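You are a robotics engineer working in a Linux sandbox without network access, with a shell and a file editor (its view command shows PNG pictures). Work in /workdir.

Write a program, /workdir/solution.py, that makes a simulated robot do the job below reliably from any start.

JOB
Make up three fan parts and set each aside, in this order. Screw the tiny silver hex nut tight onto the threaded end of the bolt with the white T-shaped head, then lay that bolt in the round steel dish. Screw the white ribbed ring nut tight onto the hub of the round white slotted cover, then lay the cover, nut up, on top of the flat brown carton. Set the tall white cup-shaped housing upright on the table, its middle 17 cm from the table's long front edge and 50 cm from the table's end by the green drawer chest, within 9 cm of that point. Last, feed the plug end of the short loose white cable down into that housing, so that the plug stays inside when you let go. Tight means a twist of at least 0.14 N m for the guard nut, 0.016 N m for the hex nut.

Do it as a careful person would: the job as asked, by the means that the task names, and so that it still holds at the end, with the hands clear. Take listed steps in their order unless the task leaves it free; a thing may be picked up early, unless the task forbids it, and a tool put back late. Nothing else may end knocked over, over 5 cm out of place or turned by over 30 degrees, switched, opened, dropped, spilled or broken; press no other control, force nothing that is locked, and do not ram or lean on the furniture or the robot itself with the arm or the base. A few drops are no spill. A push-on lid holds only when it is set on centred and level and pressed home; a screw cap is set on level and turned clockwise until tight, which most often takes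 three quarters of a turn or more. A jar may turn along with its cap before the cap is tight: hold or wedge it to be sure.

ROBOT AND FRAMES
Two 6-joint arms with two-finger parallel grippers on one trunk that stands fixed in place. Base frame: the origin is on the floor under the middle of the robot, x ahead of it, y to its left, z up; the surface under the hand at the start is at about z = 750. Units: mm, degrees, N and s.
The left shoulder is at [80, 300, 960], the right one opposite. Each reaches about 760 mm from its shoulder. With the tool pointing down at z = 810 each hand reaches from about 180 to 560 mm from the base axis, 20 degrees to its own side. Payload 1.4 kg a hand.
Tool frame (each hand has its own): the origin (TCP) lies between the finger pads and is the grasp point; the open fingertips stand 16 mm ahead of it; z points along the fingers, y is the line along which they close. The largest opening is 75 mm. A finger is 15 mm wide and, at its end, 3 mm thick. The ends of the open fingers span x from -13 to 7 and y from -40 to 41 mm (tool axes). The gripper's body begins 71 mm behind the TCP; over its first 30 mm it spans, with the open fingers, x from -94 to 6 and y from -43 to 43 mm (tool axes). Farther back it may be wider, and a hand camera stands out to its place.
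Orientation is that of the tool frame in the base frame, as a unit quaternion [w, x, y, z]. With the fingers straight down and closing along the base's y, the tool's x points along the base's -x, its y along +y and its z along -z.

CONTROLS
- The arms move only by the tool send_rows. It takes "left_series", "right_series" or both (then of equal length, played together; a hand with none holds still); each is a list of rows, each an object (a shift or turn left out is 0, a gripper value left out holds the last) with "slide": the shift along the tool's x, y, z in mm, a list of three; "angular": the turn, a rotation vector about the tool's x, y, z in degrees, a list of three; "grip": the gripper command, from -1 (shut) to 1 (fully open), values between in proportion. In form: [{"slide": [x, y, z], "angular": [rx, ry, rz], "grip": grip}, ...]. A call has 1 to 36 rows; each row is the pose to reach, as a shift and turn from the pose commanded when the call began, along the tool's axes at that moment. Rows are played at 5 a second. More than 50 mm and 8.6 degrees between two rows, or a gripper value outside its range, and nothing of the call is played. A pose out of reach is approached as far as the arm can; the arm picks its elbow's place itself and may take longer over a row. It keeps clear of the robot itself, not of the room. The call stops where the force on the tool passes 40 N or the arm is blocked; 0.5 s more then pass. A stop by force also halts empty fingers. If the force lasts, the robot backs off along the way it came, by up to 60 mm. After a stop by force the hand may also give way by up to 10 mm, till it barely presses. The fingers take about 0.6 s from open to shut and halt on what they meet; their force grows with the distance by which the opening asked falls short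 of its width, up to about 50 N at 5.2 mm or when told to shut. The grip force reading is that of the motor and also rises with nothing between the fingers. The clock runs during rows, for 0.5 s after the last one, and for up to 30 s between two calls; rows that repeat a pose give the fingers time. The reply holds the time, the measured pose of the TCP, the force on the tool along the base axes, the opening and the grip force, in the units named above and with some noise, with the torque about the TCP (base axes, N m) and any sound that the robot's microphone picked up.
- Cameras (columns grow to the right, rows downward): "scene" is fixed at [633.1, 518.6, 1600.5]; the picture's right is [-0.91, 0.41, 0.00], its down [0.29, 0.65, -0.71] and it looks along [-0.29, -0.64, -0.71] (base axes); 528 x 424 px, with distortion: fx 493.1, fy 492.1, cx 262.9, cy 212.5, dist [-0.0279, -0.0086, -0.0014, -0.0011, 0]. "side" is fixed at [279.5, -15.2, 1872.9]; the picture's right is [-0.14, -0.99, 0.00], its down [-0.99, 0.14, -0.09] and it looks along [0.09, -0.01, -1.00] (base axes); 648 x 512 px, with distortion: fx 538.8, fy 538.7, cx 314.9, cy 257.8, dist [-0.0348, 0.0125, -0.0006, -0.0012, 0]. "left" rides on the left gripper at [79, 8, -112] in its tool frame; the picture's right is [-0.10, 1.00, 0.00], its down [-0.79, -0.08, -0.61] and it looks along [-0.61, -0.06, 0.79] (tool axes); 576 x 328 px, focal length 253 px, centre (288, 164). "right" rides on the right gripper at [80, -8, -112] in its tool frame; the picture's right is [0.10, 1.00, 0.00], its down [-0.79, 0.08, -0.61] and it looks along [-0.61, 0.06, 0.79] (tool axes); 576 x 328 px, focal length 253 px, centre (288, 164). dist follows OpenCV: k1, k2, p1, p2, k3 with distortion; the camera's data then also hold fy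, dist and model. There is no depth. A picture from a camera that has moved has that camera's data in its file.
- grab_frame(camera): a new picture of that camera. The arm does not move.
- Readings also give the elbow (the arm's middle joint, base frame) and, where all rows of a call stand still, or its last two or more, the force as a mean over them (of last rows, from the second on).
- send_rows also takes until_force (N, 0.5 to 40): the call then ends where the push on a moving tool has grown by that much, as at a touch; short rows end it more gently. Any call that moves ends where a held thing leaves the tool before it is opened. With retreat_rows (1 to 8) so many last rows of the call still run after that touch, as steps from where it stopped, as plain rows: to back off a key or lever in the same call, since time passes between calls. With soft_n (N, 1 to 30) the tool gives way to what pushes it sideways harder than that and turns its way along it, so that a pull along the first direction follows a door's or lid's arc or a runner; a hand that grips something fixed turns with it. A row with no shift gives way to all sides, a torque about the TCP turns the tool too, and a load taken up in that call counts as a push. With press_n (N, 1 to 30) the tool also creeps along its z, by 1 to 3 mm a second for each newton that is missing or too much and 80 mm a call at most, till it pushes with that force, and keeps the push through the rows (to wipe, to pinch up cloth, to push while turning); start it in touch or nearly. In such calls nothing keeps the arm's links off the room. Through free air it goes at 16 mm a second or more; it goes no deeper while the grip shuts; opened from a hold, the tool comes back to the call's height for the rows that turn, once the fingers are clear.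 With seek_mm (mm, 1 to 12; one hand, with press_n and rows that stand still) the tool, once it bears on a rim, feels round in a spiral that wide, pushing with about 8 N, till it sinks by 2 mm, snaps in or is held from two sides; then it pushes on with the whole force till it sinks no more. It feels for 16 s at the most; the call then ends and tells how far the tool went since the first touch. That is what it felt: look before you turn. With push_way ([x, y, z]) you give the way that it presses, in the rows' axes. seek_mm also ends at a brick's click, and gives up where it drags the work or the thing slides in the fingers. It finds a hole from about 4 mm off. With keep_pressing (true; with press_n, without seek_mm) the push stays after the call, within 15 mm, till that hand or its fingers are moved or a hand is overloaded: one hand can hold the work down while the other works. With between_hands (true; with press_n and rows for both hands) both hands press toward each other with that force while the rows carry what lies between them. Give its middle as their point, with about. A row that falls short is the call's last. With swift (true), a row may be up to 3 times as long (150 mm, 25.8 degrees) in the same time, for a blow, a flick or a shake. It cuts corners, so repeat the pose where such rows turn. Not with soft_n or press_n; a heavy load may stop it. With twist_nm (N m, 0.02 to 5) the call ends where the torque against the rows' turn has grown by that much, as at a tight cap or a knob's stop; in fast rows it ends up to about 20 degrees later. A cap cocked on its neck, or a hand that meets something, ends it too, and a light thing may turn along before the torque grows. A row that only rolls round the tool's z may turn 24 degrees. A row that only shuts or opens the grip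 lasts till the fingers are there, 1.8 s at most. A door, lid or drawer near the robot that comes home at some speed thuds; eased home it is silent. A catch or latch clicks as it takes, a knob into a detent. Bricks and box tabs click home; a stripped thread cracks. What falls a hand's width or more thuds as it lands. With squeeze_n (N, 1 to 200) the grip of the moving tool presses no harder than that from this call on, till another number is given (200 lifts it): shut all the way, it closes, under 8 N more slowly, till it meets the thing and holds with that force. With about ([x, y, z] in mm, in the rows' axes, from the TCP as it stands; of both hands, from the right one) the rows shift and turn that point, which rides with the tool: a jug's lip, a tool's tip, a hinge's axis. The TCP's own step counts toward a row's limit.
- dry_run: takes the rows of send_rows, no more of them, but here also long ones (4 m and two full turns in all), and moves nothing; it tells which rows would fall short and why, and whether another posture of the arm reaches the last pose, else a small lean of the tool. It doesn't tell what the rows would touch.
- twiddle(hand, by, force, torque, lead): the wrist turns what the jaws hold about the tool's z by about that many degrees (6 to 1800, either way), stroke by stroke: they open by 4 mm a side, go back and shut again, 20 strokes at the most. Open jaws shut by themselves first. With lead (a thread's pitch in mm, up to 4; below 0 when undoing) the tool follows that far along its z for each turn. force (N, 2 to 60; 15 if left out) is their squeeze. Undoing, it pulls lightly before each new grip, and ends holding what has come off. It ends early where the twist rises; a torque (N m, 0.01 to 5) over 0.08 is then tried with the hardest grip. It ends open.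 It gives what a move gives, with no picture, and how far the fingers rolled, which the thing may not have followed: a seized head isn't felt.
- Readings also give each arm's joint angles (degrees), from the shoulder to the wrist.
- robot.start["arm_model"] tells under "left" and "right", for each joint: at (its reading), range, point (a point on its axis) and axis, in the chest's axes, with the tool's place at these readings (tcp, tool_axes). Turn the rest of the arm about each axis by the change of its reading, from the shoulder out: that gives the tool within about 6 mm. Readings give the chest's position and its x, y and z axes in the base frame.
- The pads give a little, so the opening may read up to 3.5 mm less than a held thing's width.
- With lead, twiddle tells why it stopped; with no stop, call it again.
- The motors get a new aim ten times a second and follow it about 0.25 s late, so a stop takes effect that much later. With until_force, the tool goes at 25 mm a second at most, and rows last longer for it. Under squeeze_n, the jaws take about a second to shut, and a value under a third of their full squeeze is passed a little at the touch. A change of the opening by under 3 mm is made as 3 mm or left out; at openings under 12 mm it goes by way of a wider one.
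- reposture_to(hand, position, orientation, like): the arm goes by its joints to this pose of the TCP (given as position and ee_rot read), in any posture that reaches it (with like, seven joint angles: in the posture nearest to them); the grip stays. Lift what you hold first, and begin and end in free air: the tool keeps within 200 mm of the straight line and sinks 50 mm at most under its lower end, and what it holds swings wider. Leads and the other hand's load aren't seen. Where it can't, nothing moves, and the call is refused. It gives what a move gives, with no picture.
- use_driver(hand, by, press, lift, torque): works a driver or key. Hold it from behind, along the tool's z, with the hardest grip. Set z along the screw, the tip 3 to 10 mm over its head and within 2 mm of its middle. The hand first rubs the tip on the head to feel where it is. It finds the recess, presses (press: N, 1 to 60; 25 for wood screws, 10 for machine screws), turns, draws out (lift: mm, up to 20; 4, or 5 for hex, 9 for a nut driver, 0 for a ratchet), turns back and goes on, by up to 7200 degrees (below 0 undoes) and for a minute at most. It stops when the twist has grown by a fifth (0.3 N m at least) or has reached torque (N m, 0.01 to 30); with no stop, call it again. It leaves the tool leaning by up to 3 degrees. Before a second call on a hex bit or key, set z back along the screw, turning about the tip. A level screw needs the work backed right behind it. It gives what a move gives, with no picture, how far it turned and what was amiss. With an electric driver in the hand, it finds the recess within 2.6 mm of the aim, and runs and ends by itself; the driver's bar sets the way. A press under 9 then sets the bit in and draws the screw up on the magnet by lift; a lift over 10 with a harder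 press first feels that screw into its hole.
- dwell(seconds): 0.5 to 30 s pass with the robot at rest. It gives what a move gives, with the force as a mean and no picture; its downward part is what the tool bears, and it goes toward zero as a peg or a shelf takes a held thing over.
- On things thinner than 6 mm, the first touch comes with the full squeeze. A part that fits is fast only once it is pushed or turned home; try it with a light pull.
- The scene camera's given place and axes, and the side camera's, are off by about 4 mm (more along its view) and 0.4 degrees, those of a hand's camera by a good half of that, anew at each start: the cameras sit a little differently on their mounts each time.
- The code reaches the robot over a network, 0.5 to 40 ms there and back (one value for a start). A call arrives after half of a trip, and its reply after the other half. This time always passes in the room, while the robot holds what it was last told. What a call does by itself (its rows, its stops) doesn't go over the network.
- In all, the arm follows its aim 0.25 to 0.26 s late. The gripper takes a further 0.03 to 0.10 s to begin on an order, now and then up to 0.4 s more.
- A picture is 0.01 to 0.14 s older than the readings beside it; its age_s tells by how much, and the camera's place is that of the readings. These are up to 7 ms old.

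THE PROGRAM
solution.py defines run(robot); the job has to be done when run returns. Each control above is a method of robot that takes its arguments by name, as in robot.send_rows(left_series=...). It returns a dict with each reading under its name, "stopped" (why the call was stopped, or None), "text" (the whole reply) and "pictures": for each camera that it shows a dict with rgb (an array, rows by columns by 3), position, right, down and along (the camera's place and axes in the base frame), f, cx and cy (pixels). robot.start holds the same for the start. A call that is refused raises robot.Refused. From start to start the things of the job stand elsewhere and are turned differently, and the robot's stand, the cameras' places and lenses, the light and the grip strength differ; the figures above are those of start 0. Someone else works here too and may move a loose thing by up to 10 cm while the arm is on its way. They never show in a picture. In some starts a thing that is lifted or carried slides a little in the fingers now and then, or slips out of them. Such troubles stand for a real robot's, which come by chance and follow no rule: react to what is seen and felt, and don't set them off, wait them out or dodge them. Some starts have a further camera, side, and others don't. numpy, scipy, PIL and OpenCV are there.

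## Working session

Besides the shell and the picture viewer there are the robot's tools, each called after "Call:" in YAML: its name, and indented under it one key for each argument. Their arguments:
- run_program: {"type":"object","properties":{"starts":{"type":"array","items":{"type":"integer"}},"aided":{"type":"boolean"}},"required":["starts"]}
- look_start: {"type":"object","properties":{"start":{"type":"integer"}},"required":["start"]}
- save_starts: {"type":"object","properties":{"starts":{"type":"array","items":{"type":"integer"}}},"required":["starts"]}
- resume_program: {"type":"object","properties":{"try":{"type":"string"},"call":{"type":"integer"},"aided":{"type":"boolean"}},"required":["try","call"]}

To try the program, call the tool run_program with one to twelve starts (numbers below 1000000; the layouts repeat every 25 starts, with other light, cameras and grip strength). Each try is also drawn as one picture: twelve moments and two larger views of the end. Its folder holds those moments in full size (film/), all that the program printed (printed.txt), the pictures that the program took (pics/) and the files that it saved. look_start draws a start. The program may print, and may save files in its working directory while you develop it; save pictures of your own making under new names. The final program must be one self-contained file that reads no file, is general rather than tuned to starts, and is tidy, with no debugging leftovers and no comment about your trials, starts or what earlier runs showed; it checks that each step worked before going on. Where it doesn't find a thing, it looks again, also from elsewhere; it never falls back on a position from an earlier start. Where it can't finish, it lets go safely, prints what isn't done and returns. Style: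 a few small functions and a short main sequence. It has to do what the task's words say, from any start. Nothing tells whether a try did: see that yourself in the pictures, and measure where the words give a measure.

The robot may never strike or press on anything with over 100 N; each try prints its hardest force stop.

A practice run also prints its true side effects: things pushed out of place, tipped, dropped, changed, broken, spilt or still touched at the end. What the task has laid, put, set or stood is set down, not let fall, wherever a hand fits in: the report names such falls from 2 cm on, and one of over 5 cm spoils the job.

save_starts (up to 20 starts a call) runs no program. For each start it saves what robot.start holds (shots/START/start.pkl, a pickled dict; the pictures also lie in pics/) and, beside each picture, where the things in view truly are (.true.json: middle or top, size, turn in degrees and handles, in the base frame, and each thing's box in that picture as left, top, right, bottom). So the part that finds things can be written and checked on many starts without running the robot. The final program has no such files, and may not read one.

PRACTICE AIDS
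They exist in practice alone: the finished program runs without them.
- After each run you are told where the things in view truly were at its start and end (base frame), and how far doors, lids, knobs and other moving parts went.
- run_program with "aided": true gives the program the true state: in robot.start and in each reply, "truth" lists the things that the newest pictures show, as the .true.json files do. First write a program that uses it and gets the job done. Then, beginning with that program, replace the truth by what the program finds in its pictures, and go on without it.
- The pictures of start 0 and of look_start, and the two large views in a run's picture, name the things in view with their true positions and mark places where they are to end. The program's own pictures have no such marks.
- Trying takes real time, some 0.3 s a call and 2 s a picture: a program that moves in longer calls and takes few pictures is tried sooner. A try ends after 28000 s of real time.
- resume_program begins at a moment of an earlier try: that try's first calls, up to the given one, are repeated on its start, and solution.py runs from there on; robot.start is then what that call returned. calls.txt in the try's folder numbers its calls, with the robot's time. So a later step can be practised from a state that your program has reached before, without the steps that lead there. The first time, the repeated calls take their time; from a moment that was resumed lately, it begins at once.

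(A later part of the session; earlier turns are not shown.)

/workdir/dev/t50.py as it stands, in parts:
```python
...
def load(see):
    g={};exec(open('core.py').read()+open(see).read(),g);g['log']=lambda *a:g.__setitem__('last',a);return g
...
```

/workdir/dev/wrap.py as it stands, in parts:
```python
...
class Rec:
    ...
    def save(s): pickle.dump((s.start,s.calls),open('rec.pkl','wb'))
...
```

Call:
run_program:
  starts: [224,233,234,235,236,237,242,243,247,249,248,279]

```text
start 224: the program ran to its end; ended at 1095 s after 493 calls; force stops 0; side effects: none; picture: runs/042_start224/film.png
truly, at the start (base frame, mm): wing bolt middle [360.0, 91.0, 755.0], turned 0.0 degrees; steel screw dish top [620.0, 50.0, 751.0], turned -90.0 degrees; front cover middle [315.0, -144.0, 765.0], turned 21.0 degrees; flat carton middle [400.0, 240.0, 775.0], turned 0.0 degrees; motor cowl middle [596.0, -172.0, 831.0], turned -150.0 degrees; table's front leaf top [360.0, 20.0, 750.0], turned -90.0 degrees; cable plug middle [396.0, -305.0, 753.0], turned 159.0 degrees; white cable middle [301.0, -281.0, 752.0]; pliers middle [351.0, 412.0, 758.0], turned 0.0 degrees; insulating tape middle [540.0, 360.0, 759.0], turned -90.0 degrees; crank wheel middle [359.0, -482.0, 785.0], turned to 0.0 degrees (shut 0.0, open 360.0); fan motor middle [363.0, -523.0, 789.0], turned -90.0 degrees; paint brush middle [610.0, 455.0, 757.0], turned 7.0 degrees; hex nut middle [360.0, -20.0, 753.0], turned -90.0 degrees; swing knob middle [667.0, -439.0, 758.0], turned -113.0 degrees; guard nut middle [440.0, 0.0, 757.0], turned -90.0 degrees
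truly, at the end (base frame, mm): wing bolt middle [613.0, 51.0, 758.0], turned 68.0 degrees; steel screw dish top [620.0, 50.0, 751.0], turned -90.0 degrees; front cover middle [396.0, 240.0, 813.0], turned 22.0 degrees; flat carton middle [400.0, 240.0, 775.0], turned 0.0 degrees; motor cowl middle [406.0, -13.0, 831.0], turned -134.0 degrees; table's front leaf top [360.0, 20.0, 750.0], turned -90.0 degrees; cable plug middle [410.0, 12.0, 773.0], turned 22.0 degrees; crank wheel middle [359.0, -482.0, 785.0], turned to 0.0 degrees (shut 0.0, open 360.0); pliers middle [351.0, 412.0, 758.0], turned 0.0 degrees; white motor lead middle [330.0, -554.0, 762.0]; yellow motor lead middle [328.0, -553.0, 758.0]; fan motor middle [363.0, -523.0, 789.0], turned -90.0 degrees; blue motor lead middle [330.0, -559.0, 754.0]; guard nut middle [391.0, 239.0, 826.0], turned -136.0 degrees; motor shaft middle [400.0, -634.0, 789.0], turned to -0.1 degrees (shut 0.0, open 360.0); insulating tape middle [540.0, 360.0, 759.0], turned -90.0 degrees
truly, parts that move: crank wheel turns from 0 (shut) to 360 (open) degrees: 0 at the start, 0 to 0 on the way, 0 at the end; motor shaft turns from 0 (shut) to 360 (open) degrees: -0.1 at the start, -0.1 to -0.1 on the way, -0.1 at the end
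The job is done.

start 233: the program ran to its end; ended at 1225 s after 536 calls; force stops 0; side effects: none; picture: runs/042_start233/film.png
truly, at the start (base frame, mm): wing bolt middle [410.0, 141.0, 755.0], turned 0.0 degrees; steel screw dish top [654.0, 30.0, 751.0], turned 180.0 degrees; front cover middle [439.0, -122.0, 765.0], turned -78.0 degrees; flat carton middle [406.0, 274.0, 775.0], turned 2.0 degrees; motor cowl middle [646.0, -122.0, 831.0], turned -150.0 degrees; table's front leaf top [410.0, 70.0, 750.0], turned -90.0 degrees; cable plug middle [301.0, -159.0, 753.0], turned -64.0 degrees; white cable middle [354.0, -242.0, 752.0]; crank wheel middle [409.0, -432.0, 785.0], turned to 0.0 degrees (shut 0.0, open 360.0); pliers middle [401.0, 462.0, 758.0], turned 0.0 degrees; fan motor middle [413.0, -473.0, 789.0], turned -90.0 degrees; white motor lead middle [380.0, -504.0, 762.0]; yellow motor lead middle [378.0, -503.0, 758.0]; red motor lead middle [388.0, -506.0, 758.0]; blue motor lead middle [380.0, -509.0, 754.0]; insulating tape middle [590.0, 410.0, 759.0], turned -90.0 degrees
truly, at the end (base frame, mm): wing bolt middle [651.0, 29.0, 758.0], turned 62.0 degrees; steel screw dish top [654.0, 30.0, 751.0], turned 180.0 degrees; front cover middle [396.0, 267.0, 814.0], turned -139.0 degrees; flat carton middle [406.0, 274.0, 775.0], turned 2.0 degrees; motor cowl middle [448.0, 40.0, 831.0], turned -132.0 degrees; table's front leaf top [410.0, 70.0, 750.0], turned -90.0 degrees; cable plug middle [451.0, 63.0, 775.0], turned -21.0 degrees; crank wheel middle [409.0, -432.0, 785.0], turned to 0.0 degrees (shut 0.0, open 360.0); white motor lead middle [380.0, -504.0, 762.0]; pliers middle [401.0, 462.0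, 758.0], turned 0.0 degrees; yellow motor lead middle [378.0, -503.0, 758.0]; guard nut middle [400.0, 271.0, 826.0], turned 172.0 degrees; blue motor lead middle [380.0, -509.0, 754.0]; fan motor middle [413.0, -473.0, 789.0], turned -90.0 degrees; motor shaft middle [450.0, -584.0, 789.0], turned to -0.1 degrees (shut 0.0, open 360.0); insulating tape middle [590.0, 410.0, 759.0], turned -90.0 degrees
truly, parts that move: crank wheel turns from 0 (shut) to 360 (open) degrees: 0 at the start, 0 to 0 on the way, 0 at the end; motor shaft turns from 0 (shut) to 360 (open) degrees: -0.1 at the start, -0.1 to -0.1 on the way, -0.1 at the end
fit_hex_nut: the bolt's shank is not to be seen
The job is done.

start 234: the program ran to its end; ended at 1122 s after 489 calls; force stops 0; side effects: none; picture: runs/042_start234/film.png
truly, at the start (base frame, mm): wing bolt middle [360.0, 91.0, 755.0], turned 0.0 degrees; steel screw dish top [620.0, 50.0, 751.0], turned -90.0 degrees; front cover middle [410.0, -181.0, 765.0], turned -1.0 degrees; flat carton middle [400.0, 240.0, 775.0], turned 0.0 degrees; motor cowl middle [596.0, -172.0, 831.0], turned -150.0 degrees; table's front leaf top [360.0, 20.0, 750.0], turned -90.0 degrees; cable plug middle [248.0, -369.0, 753.0], turned 72.0 degrees; pliers middle [351.0, 412.0, 758.0], turned 0.0 degrees; white cable middle [268.0, -273.0, 752.0]; insulating tape middle [540.0, 360.0, 759.0], turned -90.0 degrees; crank wheel middle [359.0, -482.0, 785.0], turned to 0.0 degrees (shut 0.0, open 360.0); fan motor middle [363.0, -523.0, 789.0], turned -90.0 degrees; white motor lead middle [330.0, -554.0, 762.0]; yellow motor lead middle [328.0, -553.0, 758.0]; red motor lead middle [338.0, -556.0, 758.0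]; blue motor lead middle [330.0, -559.0, 754.0]
truly, at the end (base frame, mm): wing bolt middle [614.0, 51.0, 758.0], turned 67.0 degrees; steel screw dish top [620.0, 50.0, 751.0], turned -90.0 degrees; front cover middle [402.0, 237.0, 814.0], turned -5.0 degrees; flat carton middle [400.0, 240.0, 775.0], turned 0.0 degrees; motor cowl middle [408.0, -9.0, 831.0], turned -133.0 degrees; table's front leaf top [360.0, 20.0, 750.0], turned -90.0 degrees; cable plug middle [413.0, -24.0, 771.0], turned -158.0 degrees; crank wheel middle [359.0, -482.0, 785.0], turned to 0.0 degrees (shut 0.0, open 360.0); pliers middle [351.0, 412.0, 758.0], turned 0.0 degrees; white motor lead middle [330.0, -554.0, 762.0]; yellow motor lead middle [328.0, -553.0, 758.0]; fan motor middle [363.0, -523.0, 789.0], turned -90.0 degrees; red motor lead middle [338.0, -556.0, 758.0]; blue motor lead middle [330.0, -559.0, 754.0]; guard nut middle [398.0, 238.0, 827.0], turned -63.0 degrees; motor shaft middle [400.0, -634.0, 789.0], turned to -0.1 degrees (shut 0.0, open 360.0)
truly, parts that move: crank wheel turns from 0 (shut) to 360 (open) degrees: 0 at the start, 0 to 0 on the way, 0 at the end; motor shaft turns from 0 (shut) to 360 (open) degrees: -0.1 at the start, -0.1 to -0.1 on the way, -0.1 at the end
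The job is done.

start 235: the program ran to its end; ended at 1037 s after 476 calls; force stops 0; side effects: none; picture: runs/042_start235/film.png
truly, at the start (base frame, mm): wing bolt middle [360.0, 41.0, 755.0], turned 0.0 degrees; steel screw dish top [620.0, 0.0, 751.0], turned -90.0 degrees; front cover middle [313.0, -215.0, 765.0], turned -103.0 degrees; flat carton middle [400.0, 190.0, 775.0], turned 0.0 degrees; motor cowl middle [596.0, -222.0, 831.0], turned -150.0 degrees; table's front leaf top [360.0, -30.0, 750.0], turned -90.0 degrees; cable plug middle [444.0, -388.0, 753.0], turned 104.0 degrees; white cable middle [410.0, -296.0, 752.0]; pliers middle [351.0, 362.0, 758.0], turned 0.0 degrees; insulating tape middle [540.0, 310.0, 759.0], turned -90.0 degrees; crank wheel middle [359.0, -532.0, 785.0], turned to 0.0 degrees (shut 0.0, open 360.0); hex nut middle [360.0, -70.0, 753.0], turned -90.0 degrees; paint brush middle [610.0, 405.0, 757.0], turned 7.0 degrees; guard nut middle [440.0, -50.0, 757.0], turned -90.0 degrees; fan motor middle [363.0, -573.0, 789.0], turned -90.0 degrees; swing knob middle [667.0, -489.0, 758.0], turned -113.0 degrees
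truly, at the end (base frame, mm): wing bolt middle [616.0, 0.0, 758.0], turned 63.0 degrees; steel screw dish top [620.0, 0.0, 751.0], turned -90.0 degrees; front cover middle [436.0, 167.0, 814.0], turned -139.0 degrees; flat carton middle [461.0, 170.0, 775.0], turned 0.0 degrees; motor cowl middle [405.0, -59.0, 831.0], turned -143.0 degrees; table's front leaf top [360.0, -30.0, 750.0], turned -90.0 degrees; cable plug middle [402.0, -69.0, 772.0], turned -162.0 degrees; pliers middle [351.0, 362.0, 758.0], turned 0.0 degrees; crank wheel middle [359.0, -532.0, 785.0], turned to 0.0 degrees (shut 0.0, open 360.0); white motor lead middle [330.0, -604.0, 762.0]; fan motor middle [363.0, -573.0, 789.0], turned -90.0 degrees; yellow motor lead middle [328.0, -603.0, 758.0]; red motor lead middle [338.0, -606.0, 758.0]; blue motor lead middle [330.0, -609.0, 754.0]; motor shaft middle [400.0, -684.0, 789.0], turned to -0.1 degrees (shut 0.0, open 360.0); guard nut middle [440.0, 170.0, 827.0], turned -85.0 degrees
truly, parts that move: crank wheel turns from 0 (shut) to 360 (open) degrees: 0 at the start, 0 to 0 on the way, 0 at the end; motor shaft turns from 0 (shut) to 360 (open) degrees: -0.1 at the start, -0.1 to -0.1 on the way, -0.1 at the end
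The job is done.

start 236: the program ran to its end; ended at 1131 s after 502 calls; force stops 0; side effects: none; picture: runs/042_start236/film.png
truly, at the start (base frame, mm): wing bolt middle [360.0, 91.0, 755.0], turned 0.0 degrees; steel screw dish top [678.0, -16.0, 751.0], turned 4.0 degrees; front cover middle [388.0, -142.0, 765.0], turned -70.0 degrees; flat carton middle [400.0, 240.0, 775.0], turned 0.0 degrees; motor cowl middle [596.0, -172.0, 831.0], turned -150.0 degrees; table's front leaf top [360.0, 20.0, 750.0], turned -90.0 degrees; cable plug middle [430.0, -287.0, 753.0], turned 72.0 degrees; pliers middle [351.0, 412.0, 758.0], turned 0.0 degrees; white cable middle [488.0, -212.0, 752.0]; insulating tape middle [540.0, 360.0, 759.0], turned -90.0 degrees; crank wheel middle [359.0, -482.0, 785.0], turned to 0.0 degrees (shut 0.0, open 360.0); fan motor middle [363.0, -523.0, 789.0], turned -90.0 degrees; white motor lead middle [330.0, -554.0, 762.0]; yellow motor lead middle [328.0, -553.0, 758.0]; red motor lead middle [338.0, -556.0, 758.0]; paint brush middle [610.0, 455.0, 757.0], turned 7.0 degrees
truly, at the end (base frame, mm): wing bolt middle [676.0, -18.0, 758.0], turned 63.0 degrees; steel screw dish top [678.0, -16.0, 751.0], turned 4.0 degrees; front cover middle [394.0, 233.0, 814.0], turned -109.0 degrees; flat carton middle [400.0, 240.0, 775.0], turned 0.0 degrees; motor cowl middle [410.0, -4.0, 831.0], turned -153.0 degrees; table's front leaf top [360.0, 20.0, 750.0], turned -90.0 degrees; cable plug middle [434.0, -25.0, 766.0], turned 137.0 degrees; crank wheel middle [359.0, -482.0, 785.0], turned to 0.0 degrees (shut 0.0, open 360.0); pliers middle [351.0, 412.0, 758.0], turned 0.0 degrees; white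 motor lead middle [330.0, -554.0, 762.0]; fan motor middle [363.0, -523.0, 789.0], turned -90.0 degrees; yellow motor lead middle [328.0, -553.0, 758.0]; red motor lead middle [338.0, -556.0, 758.0]; blue motor lead middle [330.0, -559.0, 754.0]; guard nut middle [395.0, 238.0, 827.0], turned -108.0 degrees; motor shaft middle [400.0, -634.0, 789.0], turned to -0.1 degrees (shut 0.0, open 360.0)
truly, parts that move: crank wheel turns from 0 (shut) to 360 (open) degrees: 0 at the start, 0 to 0 on the way, 0 at the end; motor shaft turns from 0 (shut) to 360 (open) degrees: -0.1 at the start, -0.1 to -0.1 on the way, -0.1 at the end
fit_hex_nut: stopped in row 3 (right hand): the held thing left the tool; the commanded pose is now the measured one
The job is done.

start 237: the program ran to its end; ended at 1108 s after 498 calls; force stops 0; side effects: none; picture: runs/042_start237/film.png
truly, at the start (base frame, mm): wing bolt middle [410.0, -9.0, 755.0], turned 0.0 degrees; steel screw dish top [670.0, -50.0, 751.0], turned -90.0 degrees; front cover middle [482.0, -225.0, 765.0], turned 180.0 degrees; flat carton middle [450.0, 140.0, 775.0], turned 0.0 degrees; motor cowl middle [646.0, -272.0, 831.0], turned -150.0 degrees; table's front leaf top [410.0, -80.0, 750.0], turned -90.0 degrees; cable plug middle [385.0, -491.0, 753.0], turned 108.0 degrees; pliers middle [401.0, 312.0, 758.0], turned 0.0 degrees; white cable middle [344.0, -402.0, 752.0]; hex nut middle [410.0, -120.0, 753.0], turned -90.0 degrees; insulating tape middle [590.0, 260.0, 759.0], turned -90.0 degrees; guard nut middle [490.0, -100.0, 757.0], turned -90.0 degrees; crank wheel middle [409.0, -582.0, 785.0], turned to 0.0 degrees (shut 0.0, open 360.0); paint brush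 middle [660.0, 355.0, 757.0], turned 7.0 degrees; fan motor middle [413.0, -623.0, 789.0], turned -90.0 degrees; yellow motor lead middle [378.0, -653.0, 758.0]
truly, at the end (base frame, mm): wing bolt middle [664.0, -39.0, 758.0], turned 84.0 degrees; steel screw dish top [669.0, -47.0, 751.0], turned -92.0 degrees; front cover middle [431.0, 108.0, 815.0], turned 69.0 degrees; flat carton middle [494.0, 101.0, 775.0], turned -1.0 degrees; motor cowl middle [466.0, -110.0, 831.0], turned -148.0 degrees; table's front leaf top [410.0, -80.0, 750.0], turned -90.0 degrees; cable plug middle [473.0, -125.0, 770.0], turned 168.0 degrees; crank wheel middle [409.0, -582.0, 785.0], turned to 0.0 degrees (shut 0.0, open 360.0); pliers middle [401.0, 312.0, 758.0], turned 0.0 degrees; white motor lead middle [380.0, -654.0, 762.0]; yellow motor lead middle [378.0, -653.0, 758.0]; fan motor middle [413.0, -623.0, 789.0], turned -90.0 degrees; red motor lead middle [388.0, -656.0, 758.0]; white cable middle [424.0, -118.0, 849.0]; guard nut middle [429.0, 103.0, 828.0], turned -102.0 degrees; motor shaft middle [450.0, -734.0, 789.0], turned to -0.1 degrees (shut 0.0, open 360.0)
truly, parts that move: crank wheel turns from 0 (shut) to 360 (open) degrees: 0 at the start, 0 to 0 on the way, 0 at the end; motor shaft turns from 0 (shut) to 360 (open) degrees: -0.1 at the start, -0.1 to -0.1 on the way, -0.1 at the end
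fit_ring_nut: stopped in row 6 (right hand): the held thing left the tool; the commanded pose is now the measured one
stand_housing: no arm can move the housing there
The job is done.

start 242: the program ran to its end; ended at 1082 s after 511 calls; force stops 0; side effects: none; picture: runs/042_start242/film.png
truly, at the start (base frame, mm): wing bolt middle [310.0, 91.0, 755.0], turned 0.0 degrees; steel screw dish top [570.0, 50.0, 751.0], turned -90.0 degrees; front cover middle [289.0, -118.0, 765.0], turned 180.0 degrees; flat carton middle [350.0, 240.0, 775.0], turned 0.0 degrees; motor cowl middle [546.0, -172.0, 831.0], turned -150.0 degrees; table's front leaf top [310.0, 20.0, 750.0], turned -90.0 degrees; cable plug middle [380.0, -348.0, 753.0], turned -133.0 degrees; insulating tape middle [490.0, 360.0, 759.0], turned -90.0 degrees; white cable middle [322.0, -428.0, 752.0]; pliers middle [301.0, 412.0, 758.0], turned 0.0 degrees; crank wheel middle [309.0, -482.0, 785.0], turned to 0.0 degrees (shut 0.0, open 360.0); fan motor middle [313.0, -523.0, 789.0], turned -90.0 degrees; paint brush middle [560.0, 455.0, 757.0], turned 7.0 degrees; swing knob middle [617.0, -439.0, 758.0], turned -113.0 degrees; black wire middle [608.0, -504.0, 753.0]; hex nut middle [310.0, -20.0, 753.0], turned -90.0 degrees
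truly, at the end (base frame, mm): wing bolt middle [564.0, 54.0, 758.0], turned 64.0 degrees; steel screw dish top [570.0, 50.0, 751.0], turned -90.0 degrees; front cover middle [341.0, 242.0, 814.0], turned 141.0 degrees; flat carton middle [350.0, 240.0, 775.0], turned 0.0 degrees; motor cowl middle [359.0, -13.0, 831.0], turned -124.0 degrees; table's front leaf top [310.0, 20.0, 750.0], turned -90.0 degrees; cable plug middle [358.0, 13.0, 773.0], turned 29.0 degrees; crank wheel middle [309.0, -482.0, 785.0], turned to 0.0 degrees (shut 0.0, open 360.0); pliers middle [301.0, 412.0, 758.0], turned 0.0 degrees; fan motor middle [313.0, -523.0, 789.0], turned -90.0 degrees; white motor lead middle [280.0, -554.0, 762.0]; yellow motor lead middle [278.0, -553.0, 758.0]; red motor lead middle [288.0, -555.0, 758.0]; blue motor lead middle [280.0, -558.0, 754.0]; guard nut middle [345.0, 239.0, 827.0], turned -97.0 degrees; motor shaft middle [350.0, -634.0, 789.0], turned to -0.1 degrees (shut 0.0, open 360.0)
truly, parts that move: crank wheel turns from 0 (shut) to 360 (open) degrees: 0 at the start, 0 to 0 on the way, 0 at the end; motor shaft turns from 0 (shut) to 360 (open) degrees: -0.1 at the start, -0.1 to -0.1 on the way, -0.1 at the end
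The job is done.

start 243: the program ran to its end; ended at 1058 s after 464 calls; force stops 0; side effects: none; picture: runs/042_start243/film.png
truly, at the start (base frame, mm): wing bolt middle [360.0, 91.0, 755.0], turned 0.0 degrees; steel screw dish top [636.0, -10.0, 751.0], turned 179.0 degrees; front cover middle [356.0, -192.0, 765.0], turned -98.0 degrees; flat carton middle [400.0, 240.0, 775.0], turned 0.0 degrees; motor cowl middle [596.0, -172.0, 831.0], turned -150.0 degrees; table's front leaf top [360.0, 20.0, 750.0], turned -90.0 degrees; cable plug middle [470.0, -288.0, 753.0], turned -94.0 degrees; white cable middle [474.0, -386.0, 752.0]; pliers middle [351.0, 412.0, 758.0], turned 0.0 degrees; insulating tape middle [540.0, 360.0, 759.0], turned -90.0 degrees; crank wheel middle [359.0, -482.0, 785.0], turned to 0.0 degrees (shut 0.0, open 360.0); fan motor middle [363.0, -523.0, 789.0], turned -90.0 degrees; white motor lead middle [330.0, -554.0, 762.0]; yellow motor lead middle [328.0, -553.0, 758.0]; paint brush middle [610.0, 455.0, 757.0], turned 7.0 degrees; hex nut middle [360.0, -20.0, 753.0], turned -90.0 degrees
truly, at the end (base frame, mm): wing bolt middle [633.0, -9.0, 758.0], turned 62.0 degrees; steel screw dish top [636.0, -10.0, 751.0], turned 179.0 degrees; front cover middle [390.0, 233.0, 814.0], turned -126.0 degrees; flat carton middle [400.0, 240.0, 775.0], turned 0.0 degrees; motor cowl middle [410.0, -9.0, 831.0], turned -139.0 degrees; table's front leaf top [360.0, 20.0, 750.0], turned -90.0 degrees; cable plug middle [415.0, 15.0, 772.0], turned 0.0 degrees; crank wheel middle [359.0, -482.0, 785.0], turned to 0.0 degrees (shut 0.0, open 360.0); pliers middle [351.0, 412.0, 758.0], turned 0.0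 degrees; white motor lead middle [330.0, -554.0, 762.0]; yellow motor lead middle [328.0, -553.0, 758.0]; fan motor middle [363.0, -523.0, 789.0], turned -90.0 degrees; blue motor lead middle [330.0, -559.0, 754.0]; guard nut middle [393.0, 237.0, 827.0], turned -57.0 degrees; insulating tape middle [540.0, 360.0, 759.0], turned -90.0 degrees; paint brush middle [610.0, 455.0, 757.0], turned 7.0 degrees
truly, parts that move: crank wheel turns from 0 (shut) to 360 (open) degrees: 0 at the start, 0 to 0 on the way, 0 at the end; motor shaft turns from 0 (shut) to 360 (open) degrees: -0.1 at the start, -0.1 to -0.1 on the way, -0.1 at the end
The job is done.

start 247: the program ran to its end; ended at 1100 s after 546 calls; force stops 0; side effects: none; picture: runs/042_start247/film.png
truly, at the start (base frame, mm): wing bolt middle [310.0, 41.0, 755.0], turned 0.0 degrees; steel screw dish top [570.0, 0.0, 751.0], turned -90.0 degrees; front cover middle [280.0, -222.0, 765.0], turned 93.0 degrees; flat carton middle [350.0, 190.0, 775.0], turned 0.0 degrees; motor cowl middle [546.0, -222.0, 831.0], turned -150.0 degrees; table's front leaf top [310.0, -30.0, 750.0], turned -90.0 degrees; cable plug middle [295.0, -436.0, 753.0], turned 129.0 degrees; insulating tape middle [490.0, 310.0, 759.0], turned -90.0 degrees; pliers middle [301.0, 362.0, 758.0], turned 0.0 degrees; white cable middle [225.0, -367.0, 752.0]; paint brush middle [560.0, 405.0, 757.0], turned 7.0 degrees; crank wheel middle [309.0, -532.0, 785.0], turned to 0.0 degrees (shut 0.0, open 360.0); hex nut middle [310.0, -70.0, 753.0], turned -90.0 degrees; guard nut middle [390.0, -50.0, 757.0], turned -90.0 degrees; fan motor middle [313.0, -573.0, 789.0], turned -90.0 degrees; swing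 knob middle [617.0, -489.0, 758.0], turned -113.0 degrees
truly, at the end (base frame, mm): wing bolt middle [564.0, 4.0, 758.0], turned 57.0 degrees; steel screw dish top [570.0, 0.0, 751.0], turned -90.0 degrees; front cover middle [349.0, 188.0, 814.0], turned -16.0 degrees; flat carton middle [350.0, 190.0, 775.0], turned 0.0 degrees; motor cowl middle [361.0, -52.0, 831.0], turned -121.0 degrees; table's front leaf top [310.0, -30.0, 750.0], turned -90.0 degrees; cable plug middle [365.0, -58.0, 770.0], turned -154.0 degrees; crank wheel middle [309.0, -532.0, 785.0], turned to 0.0 degrees (shut 0.0, open 360.0); pliers middle [301.0, 362.0, 758.0], turned 0.0 degrees; fan motor middle [313.0, -573.0, 789.0], turned -90.0 degrees; white motor lead middle [280.0, -604.0, 762.0]; yellow motor lead middle [278.0, -603.0, 758.0]; red motor lead middle [288.0, -606.0, 758.0]; blue motor lead middle [280.0, -609.0, 754.0]; guard nut middle [345.0, 190.0, 827.0], turned -162.0 degrees; motor shaft middle [350.0, -684.0, 789.0], turned to -0.1 degrees (shut 0.0, open 360.0)
truly, parts that move: crank wheel turns from 0 (shut) to 360 (open) degrees: 0 at the start, 0 to 0 on the way, 0 at the end; motor shaft turns from 0 (shut) to 360 (open) degrees: -0.1 at the start, -0.1 to -0.1 on the way, -0.1 at the end
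The job is done.

start 249: the program ran to its end; ended at 1080 s after 488 calls; force stops 0; side effects: none; picture: runs/042_start249/film.png
truly, at the start (base frame, mm): wing bolt middle [360.0, 91.0, 755.0], turned 0.0 degrees; steel screw dish top [620.0, 50.0, 751.0], turned -90.0 degrees; front cover middle [315.0, -144.0, 765.0], turned 21.0 degrees; flat carton middle [400.0, 240.0, 775.0], turned 0.0 degrees; motor cowl middle [596.0, -172.0, 831.0], turned -150.0 degrees; table's front leaf top [360.0, 20.0, 750.0], turned -90.0 degrees; cable plug middle [396.0, -305.0, 753.0], turned 159.0 degrees; white cable middle [301.0, -281.0, 752.0]; pliers middle [351.0, 412.0, 758.0], turned 0.0 degrees; insulating tape middle [540.0, 360.0, 759.0], turned -90.0 degrees; crank wheel middle [359.0, -482.0, 785.0], turned to 0.0 degrees (shut 0.0, open 360.0); fan motor middle [363.0, -523.0, 789.0], turned -90.0 degrees; white motor lead middle [330.0, -554.0, 762.0]; yellow motor lead middle [328.0, -553.0, 758.0]; paint brush middle [610.0, 455.0, 757.0], turned 7.0 degrees; blue motor lead middle [330.0, -559.0, 754.0]
truly, at the end (base frame, mm): wing bolt middle [614.0, 51.0, 758.0], turned 66.0 degrees; steel screw dish top [620.0, 50.0, 751.0], turned -90.0 degrees; front cover middle [398.0, 236.0, 814.0], turned -30.0 degrees; flat carton middle [400.0, 240.0, 775.0], turned 0.0 degrees; motor cowl middle [415.0, -7.0, 831.0], turned -127.0 degrees; table's front leaf top [360.0, 20.0, 750.0], turned -90.0 degrees; cable plug middle [417.0, 22.0, 773.0], turned 6.0 degrees; crank wheel middle [359.0, -482.0, 785.0], turned to 0.0 degrees (shut 0.0, open 360.0); pliers middle [351.0, 412.0, 758.0], turned 0.0 degrees; white motor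 lead middle [330.0, -554.0, 762.0]; yellow motor lead middle [328.0, -553.0, 758.0]; fan motor middle [363.0, -523.0, 789.0], turned -90.0 degrees; blue motor lead middle [330.0, -559.0, 754.0]; guard nut middle [394.0, 239.0, 826.0], turned -135.0 degrees; motor shaft middle [400.0, -634.0, 789.0], turned to -0.1 degrees (shut 0.0, open 360.0); insulating tape middle [540.0, 360.0, 759.0], turned -90.0 degrees
truly, parts that move: crank wheel turns from 0 (shut) to 360 (open) degrees: 0 at the start, 0 to 0 on the way, 0 at the end; motor shaft turns from 0 (shut) to 360 (open) degrees: -0.1 at the start, -0.1 to -0.1 on the way, -0.1 at the end
The job is done.

start 248: the program ran to its end; ended at 1088 s after 475 calls; force stops 0; side effects: none; picture: runs/042_start248/film.png
truly, at the start (base frame, mm): wing bolt middle [410.0, 41.0, 755.0], turned 0.0 degrees; steel screw dish top [670.0, 0.0, 751.0], turned -90.0 degrees; front cover middle [381.0, -221.0, 765.0], turned -151.0 degrees; flat carton middle [450.0, 190.0, 775.0], turned 0.0 degrees; motor cowl middle [646.0, -222.0, 831.0], turned -150.0 degrees; table's front leaf top [410.0, -30.0, 750.0], turned -90.0 degrees; cable plug middle [448.0, -332.0, 753.0], turned 4.0 degrees; pliers middle [401.0, 362.0, 758.0], turned 0.0 degrees; white cable middle [544.0, -315.0, 752.0]; insulating tape middle [590.0, 310.0, 759.0], turned -90.0 degrees; crank wheel middle [409.0, -532.0, 785.0], turned to 0.0 degrees (shut 0.0, open 360.0); hex nut middle [410.0, -70.0, 753.0], turned -90.0 degrees; guard nut middle [490.0, -50.0, 757.0], turned -90.0 degrees; fan motor middle [413.0, -573.0, 789.0], turned -90.0 degrees; paint brush middle [660.0, 405.0, 757.0], turned 7.0 degrees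; white motor lead middle [380.0, -604.0, 762.0]
truly, at the end (base frame, mm): wing bolt middle [667.0, 4.0, 757.0], turned 70.0 degrees; steel screw dish top [670.0, 0.0, 751.0], turned -90.0 degrees; front cover middle [400.0, 191.0, 814.0], turned 134.0 degrees; flat carton middle [450.0, 190.0, 775.0], turned 0.0 degrees; motor cowl middle [461.0, -58.0, 831.0], turned -139.0 degrees; table's front leaf top [410.0, -30.0, 750.0], turned -90.0 degrees; cable plug middle [453.0, -24.0, 769.0], turned -98.0 degrees; pliers middle [401.0, 362.0, 758.0], turned 0.0 degrees; crank wheel middle [409.0, -532.0, 785.0], turned to 0.0 degrees (shut 0.0, open 360.0); white motor lead middle [380.0, -604.0, 762.0]; yellow motor lead middle [378.0, -603.0, 758.0]; guard nut middle [403.0, 188.0, 827.0], turned -91.0 degrees; fan motor middle [413.0, -573.0, 789.0], turned -90.0 degrees; motor shaft middle [450.0, -684.0, 789.0], turned to -0.1 degrees (shut 0.0, open 360.0); white cable middle [442.0, -85.0, 835.0]; insulating tape middle [590.0, 310.0, 759.0], turned -90.0 degrees
truly, parts that move: crank wheel turns from 0 (shut) to 360 (open) degrees: 0 at the start, 0 to 0 on the way, 0 at the end; motor shaft turns from 0 (shut) to 360 (open) degrees: -0.1 at the start, -0.1 to -0.1 on the way, -0.1 at the end
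The job is done.

start 279: the program ran to its end; ended at 1056 s after 479 calls; force stops 0; side effects: none; picture: runs/042_start279/film.png
truly, at the start (base frame, mm): wing bolt middle [310.0, 41.0, 755.0], turned 0.0 degrees; steel screw dish top [570.0, 0.0, 751.0], turned -90.0 degrees; front cover middle [351.0, -208.0, 765.0], turned 89.0 degrees; flat carton middle [350.0, 190.0, 775.0], turned 0.0 degrees; motor cowl middle [546.0, -222.0, 831.0], turned -150.0 degrees; table's front leaf top [310.0, -30.0, 750.0], turned -90.0 degrees; cable plug middle [335.0, -356.0, 753.0], turned 74.0 degrees; white cable middle [392.0, -280.0, 752.0]; insulating tape middle [490.0, 310.0, 759.0], turned -90.0 degrees; pliers middle [301.0, 362.0, 758.0], turned 0.0 degrees; paint brush middle [560.0, 405.0, 757.0], turned 7.0 degrees; hex nut middle [310.0, -70.0, 753.0], turned -90.0 degrees; guard nut middle [390.0, -50.0, 757.0], turned -90.0 degrees; fan motor middle [313.0, -573.0, 789.0], turned -90.0 degrees; swing knob middle [617.0, -489.0, 758.0], turned -113.0 degrees; fan propeller middle [714.0, 248.0, 776.0], turned -50.0 degrees
truly, at the end (base frame, mm): wing bolt middle [564.0, 2.0, 758.0], turned 59.0 degrees; steel screw dish top [570.0, 0.0, 751.0], turned -90.0 degrees; front cover middle [298.0, 194.0, 815.0], turned 100.0 degrees; flat carton middle [350.0, 190.0, 775.0], turned 0.0 degrees; motor cowl middle [359.0, -63.0, 831.0], turned -115.0 degrees; table's front leaf top [310.0, -30.0, 750.0], turned -90.0 degrees; cable plug middle [352.0, -46.0, 773.0], turned 129.0 degrees; crank wheel middle [309.0, -532.0, 785.0], turned to 0.0 degrees (shut 0.0, open 360.0); pliers middle [301.0, 362.0, 758.0], turned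 0.0 degrees; fan motor middle [313.0, -573.0, 789.0], turned -90.0 degrees; white motor lead middle [280.0, -604.0, 762.0]; yellow motor lead middle [278.0, -603.0, 758.0]; guard nut middle [299.0, 189.0, 828.0], turned -115.0 degrees; red motor lead middle [288.0, -606.0, 758.0]; blue motor lead middle [280.0, -609.0, 754.0]; motor shaft middle [350.0, -684.0, 789.0], turned to -0.1 degrees (shut 0.0, open 360.0)
truly, parts that move: motor shaft turns from 0 (shut) to 360 (open) degrees: -0.1 at the start, -0.1 to -0.1 on the way, -0.1 at the end; crank wheel turns from 0 (shut) to 360 (open) degrees: 0 at the start, 0 to 0 on the way, 0 at the end
The job is done.
```

View /workdir/runs/042_start237/film.png

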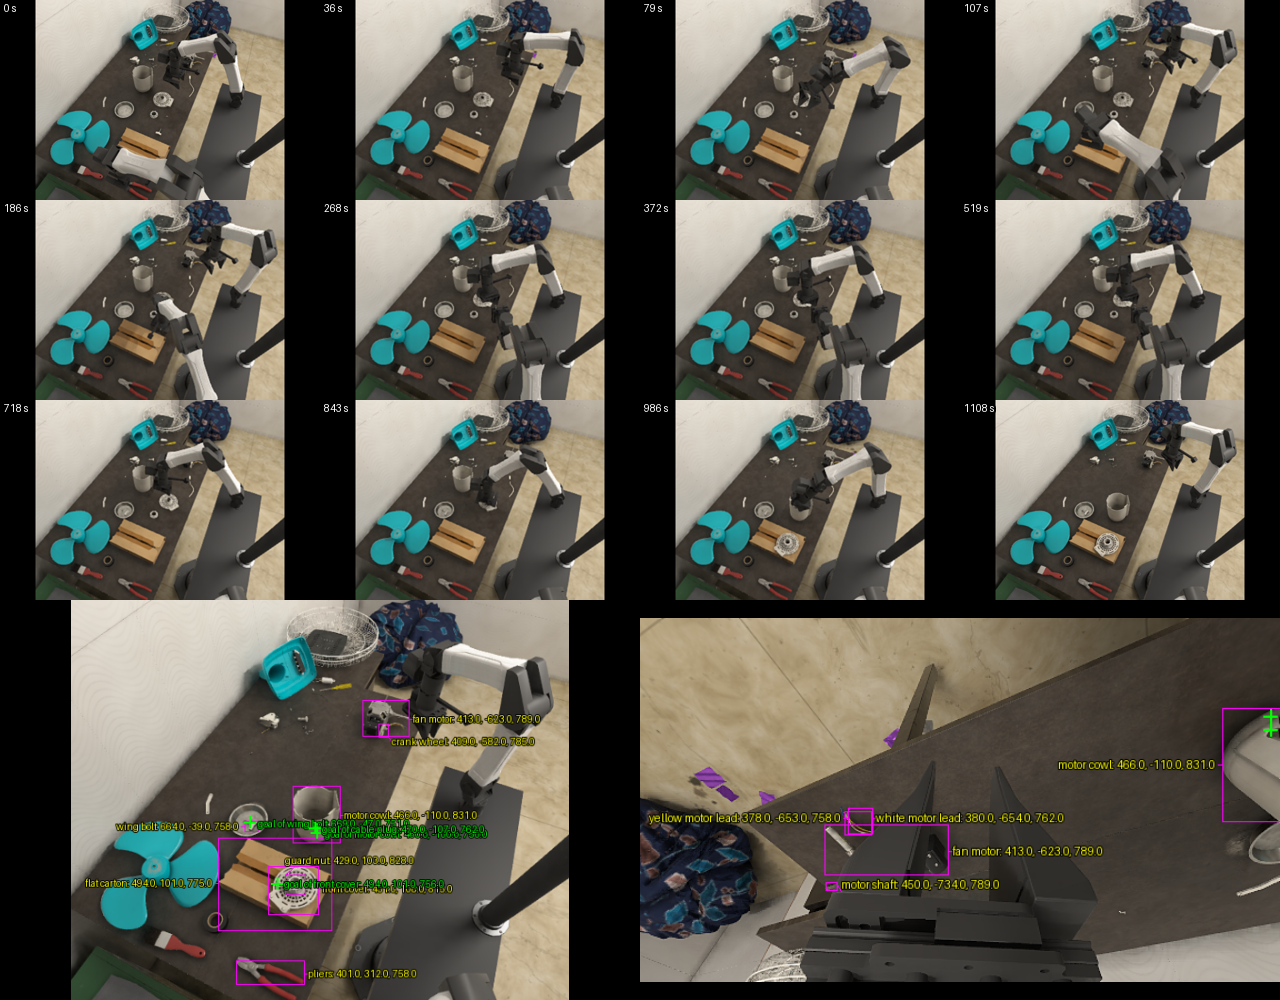

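```bash
cd /workdir; ls runs/042_start237 runs/042_start237/film; python3 - <<'EOF'
import json,glob
f=sorted(glob.glob('/workdir/shots/0/pics/*scene*.true.json'))
d=json.load(open(f[0]))
for t in (d if isinstance(d,list) else d.get('things',d)):
    if any(k in json.dumps(t) for k in ('carton','front cover','dish','cowl')): print(t)
EOF
grep -n "def lay_cover" -A45 solution.py
```

```text
runs/042_start237:
calls.txt
film
film.png
pics
printed.txt
solution.py

runs/042_start237/film:
00_0s.png
01_36s.png
02_79s.png
03_107s.png
04_186s.png
05_268s.png
06_372s.png
07_519s.png
08_718s.png
09_843s.png
10_986s.png
11_1108s.png
{'name': 'steel screw dish', 'top': [570.0, 0.0, 751.0], 'size': [64.0, 64.0], 'yaw': -90.0}
{'name': 'front cover', 'centre': [343.0, -184.0, 765.0], 'size': [129.0, 119.0, 30.0], 'yaw': -136.0, 'tilt': 0, 'foot_top_z': [750.0, 780.0], 'box': [226, 215, 279, 262]}
{'name': 'flat carton', 'centre': [350.0, 190.0, 775.0], 'size': [270.0, 150.0, 50.0], 'yaw': 0.0, 'tilt': 0, 'foot_top_z': [750.0, 800.0], 'box': [246, 326, 424, 430]}
{'name': 'motor cowl', 'centre': [546.0, -222.0, 831.0], 'size': [126.0, 119.0, 162.0], 'yaw': -150.0, 'tilt': 0, 'foot_top_z': [750.0, 911.0], 'box': [121, 183, 188, 273]}
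1372:def lay_cover_on_carton(bench):
1373-    park(bench.right)
1374-    carton = look_at(bench.left, CARTON)
1375-    targets = [apply(carton, [x, 0, COVER.height - TABLE]) for x in (0, -20, 20, -40, 40)]
1376-    try:
1377-        arm = move(bench, COVER, targets)
1378-    except Unreachable:
1379-        move(bench, COVER, bench.spots(COVER, np.array([bench.front + 90, 0]))[:12:4])
1380-        arm = move(bench, COVER, targets)
1381-    views = look_from(arm, bench.places[COVER][:3, 3])
1382-    cover = find(COVER._replace(height=targets[0][2]), views, targets[0], 120)
1383-    if cover is None or beside(CARTON, carton, cover[None, :3, 3] + [[0, 30, 0], [0, -30, 0]]).max() > 0:
1384-        bench.places[COVER][2, 3] = COVER.height
1385-        raise Trouble("the cover is not on the carton")
1386-
1387-
1388-# ---------------------------------------------------------------- the housing and the cable
1389-
1390-def housing_goal(bench):
1391-    return np.array([bench.front + 170, bench.end - 500, HOUSING.height])
1392-
1393-
1394-def housing_placed(bench):
1395-    return norm(bench.places[HOUSING][:3, 3] - housing_goal(bench)) < 72
1396-
1397-
1398-def stand_housing(bench):
1399-    goal = housing_goal(bench)
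1400-    park(bench.left)
1401-    look_at(bench.right, HOUSING)
1402-    if not housing_placed(bench):
1403-        spots = [spot for spot in bench.spots(HOUSING, goal, 0) if norm(spot - goal) < 56]
1404-        look_at(move(bench, HOUSING, spots[::3] or [goal]), HOUSING)
1405-    if not housing_placed(bench):
1406-        raise Trouble("the housing does not stand at its place")
1407-
1408-
1409-PLUG_DROP = 155  # about how far the plug's tip hangs below fingers that hold the cable's other end
1410-
1411-
1412-def cable_grasps(arm, picks):
1413-    """Poses that grip the cable at one of these points of it, each with the cable's own pose there, x toward its nearer end."""
1414-    points = arm.bench.cable
1415-    for pick, about, lean in product(picks, (180, 0), (0, 12, 24)):
1416-        yaw = bearing(points[min(pick + 2, len(points) - 1)] - points[max(pick - 2, 0)]) + (180 if pick < 19 else 0)
1417-        place = pose(points[pick], turn([0, 0, yaw]))
```

```bash
cd /workdir; python3 - <<'EOF'
import glob
from PIL import Image, ImageDraw
runs=sorted(glob.glob('runs/042_start*'))
tiles=[]
for r in runs:
    f=sorted(glob.glob(r+'/film/*.png'))[-1]
    im=Image.open(f).convert('RGB'); w,h=im.size
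    im=im.crop((int(w*.15),int(h*.3),int(w*.85),h)).resize((400,320),Image.LANCZOS)
    ImageDraw.Draw(im).text((4,4),r[-3:],fill=(255,255,0)); tiles.append(im)
M=Image.new('RGB',(1600,960))
for i,t in enumerate(tiles): M.paste(t,((i%4)*400,(i//4)*320))
M.save('v/a.png')
EOF
```

```text
(no output)
```

View /workdir/v/a.png

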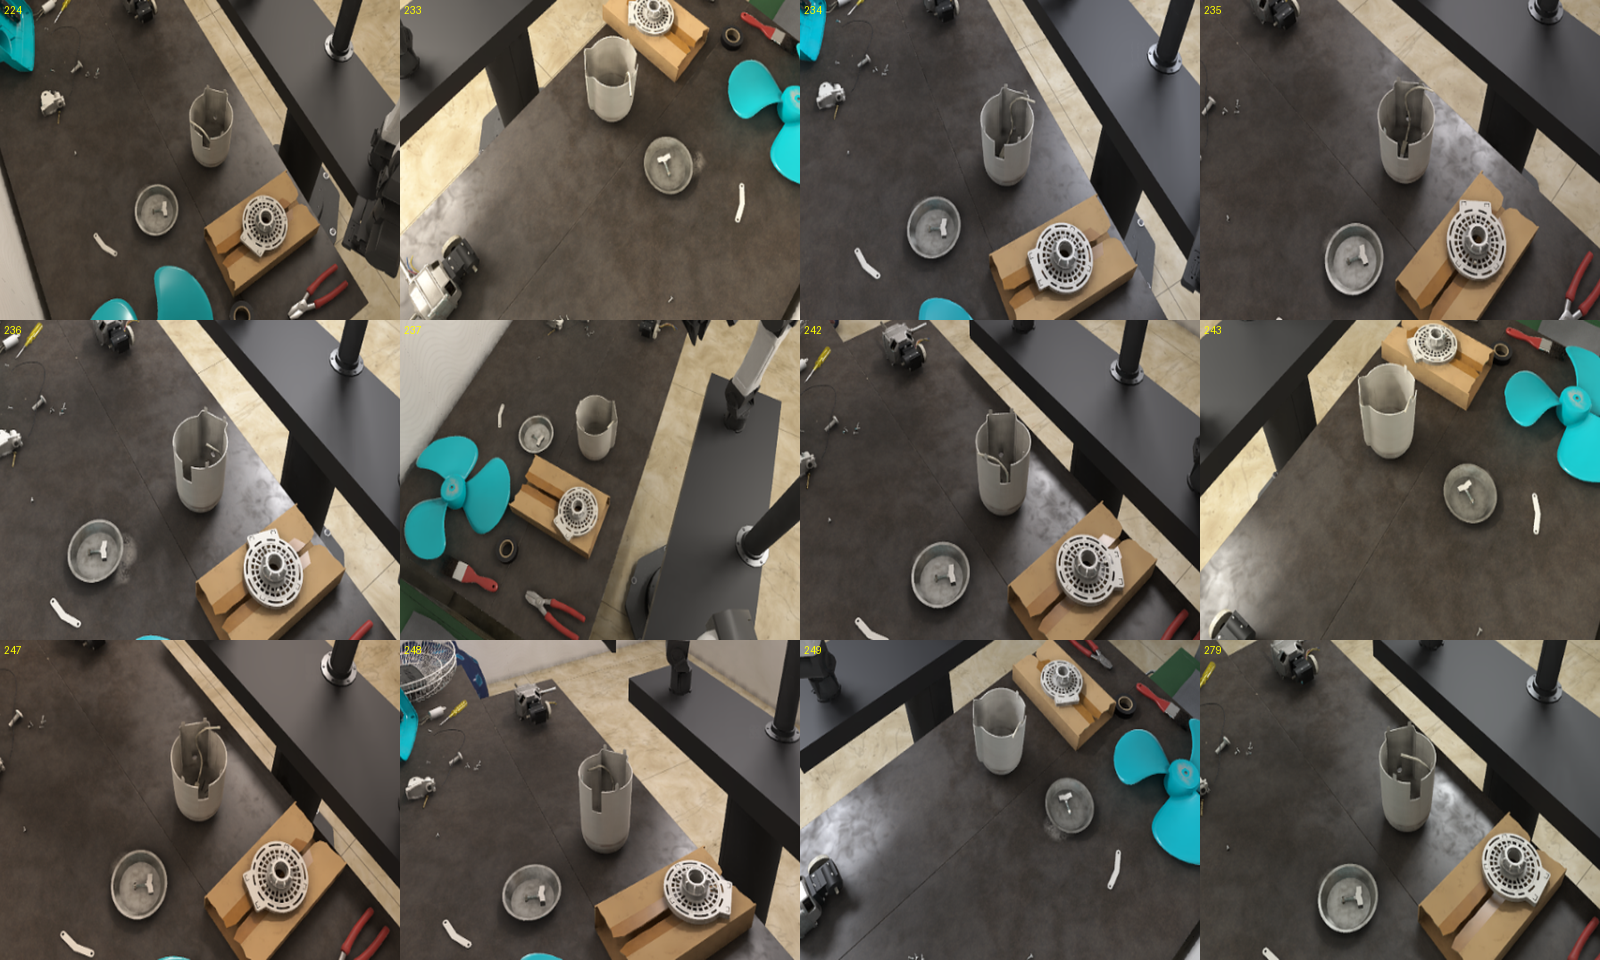

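```bash
cd /workdir/dev; cmp final_v3.py ../solution.py && echo same
```

```text
same
```

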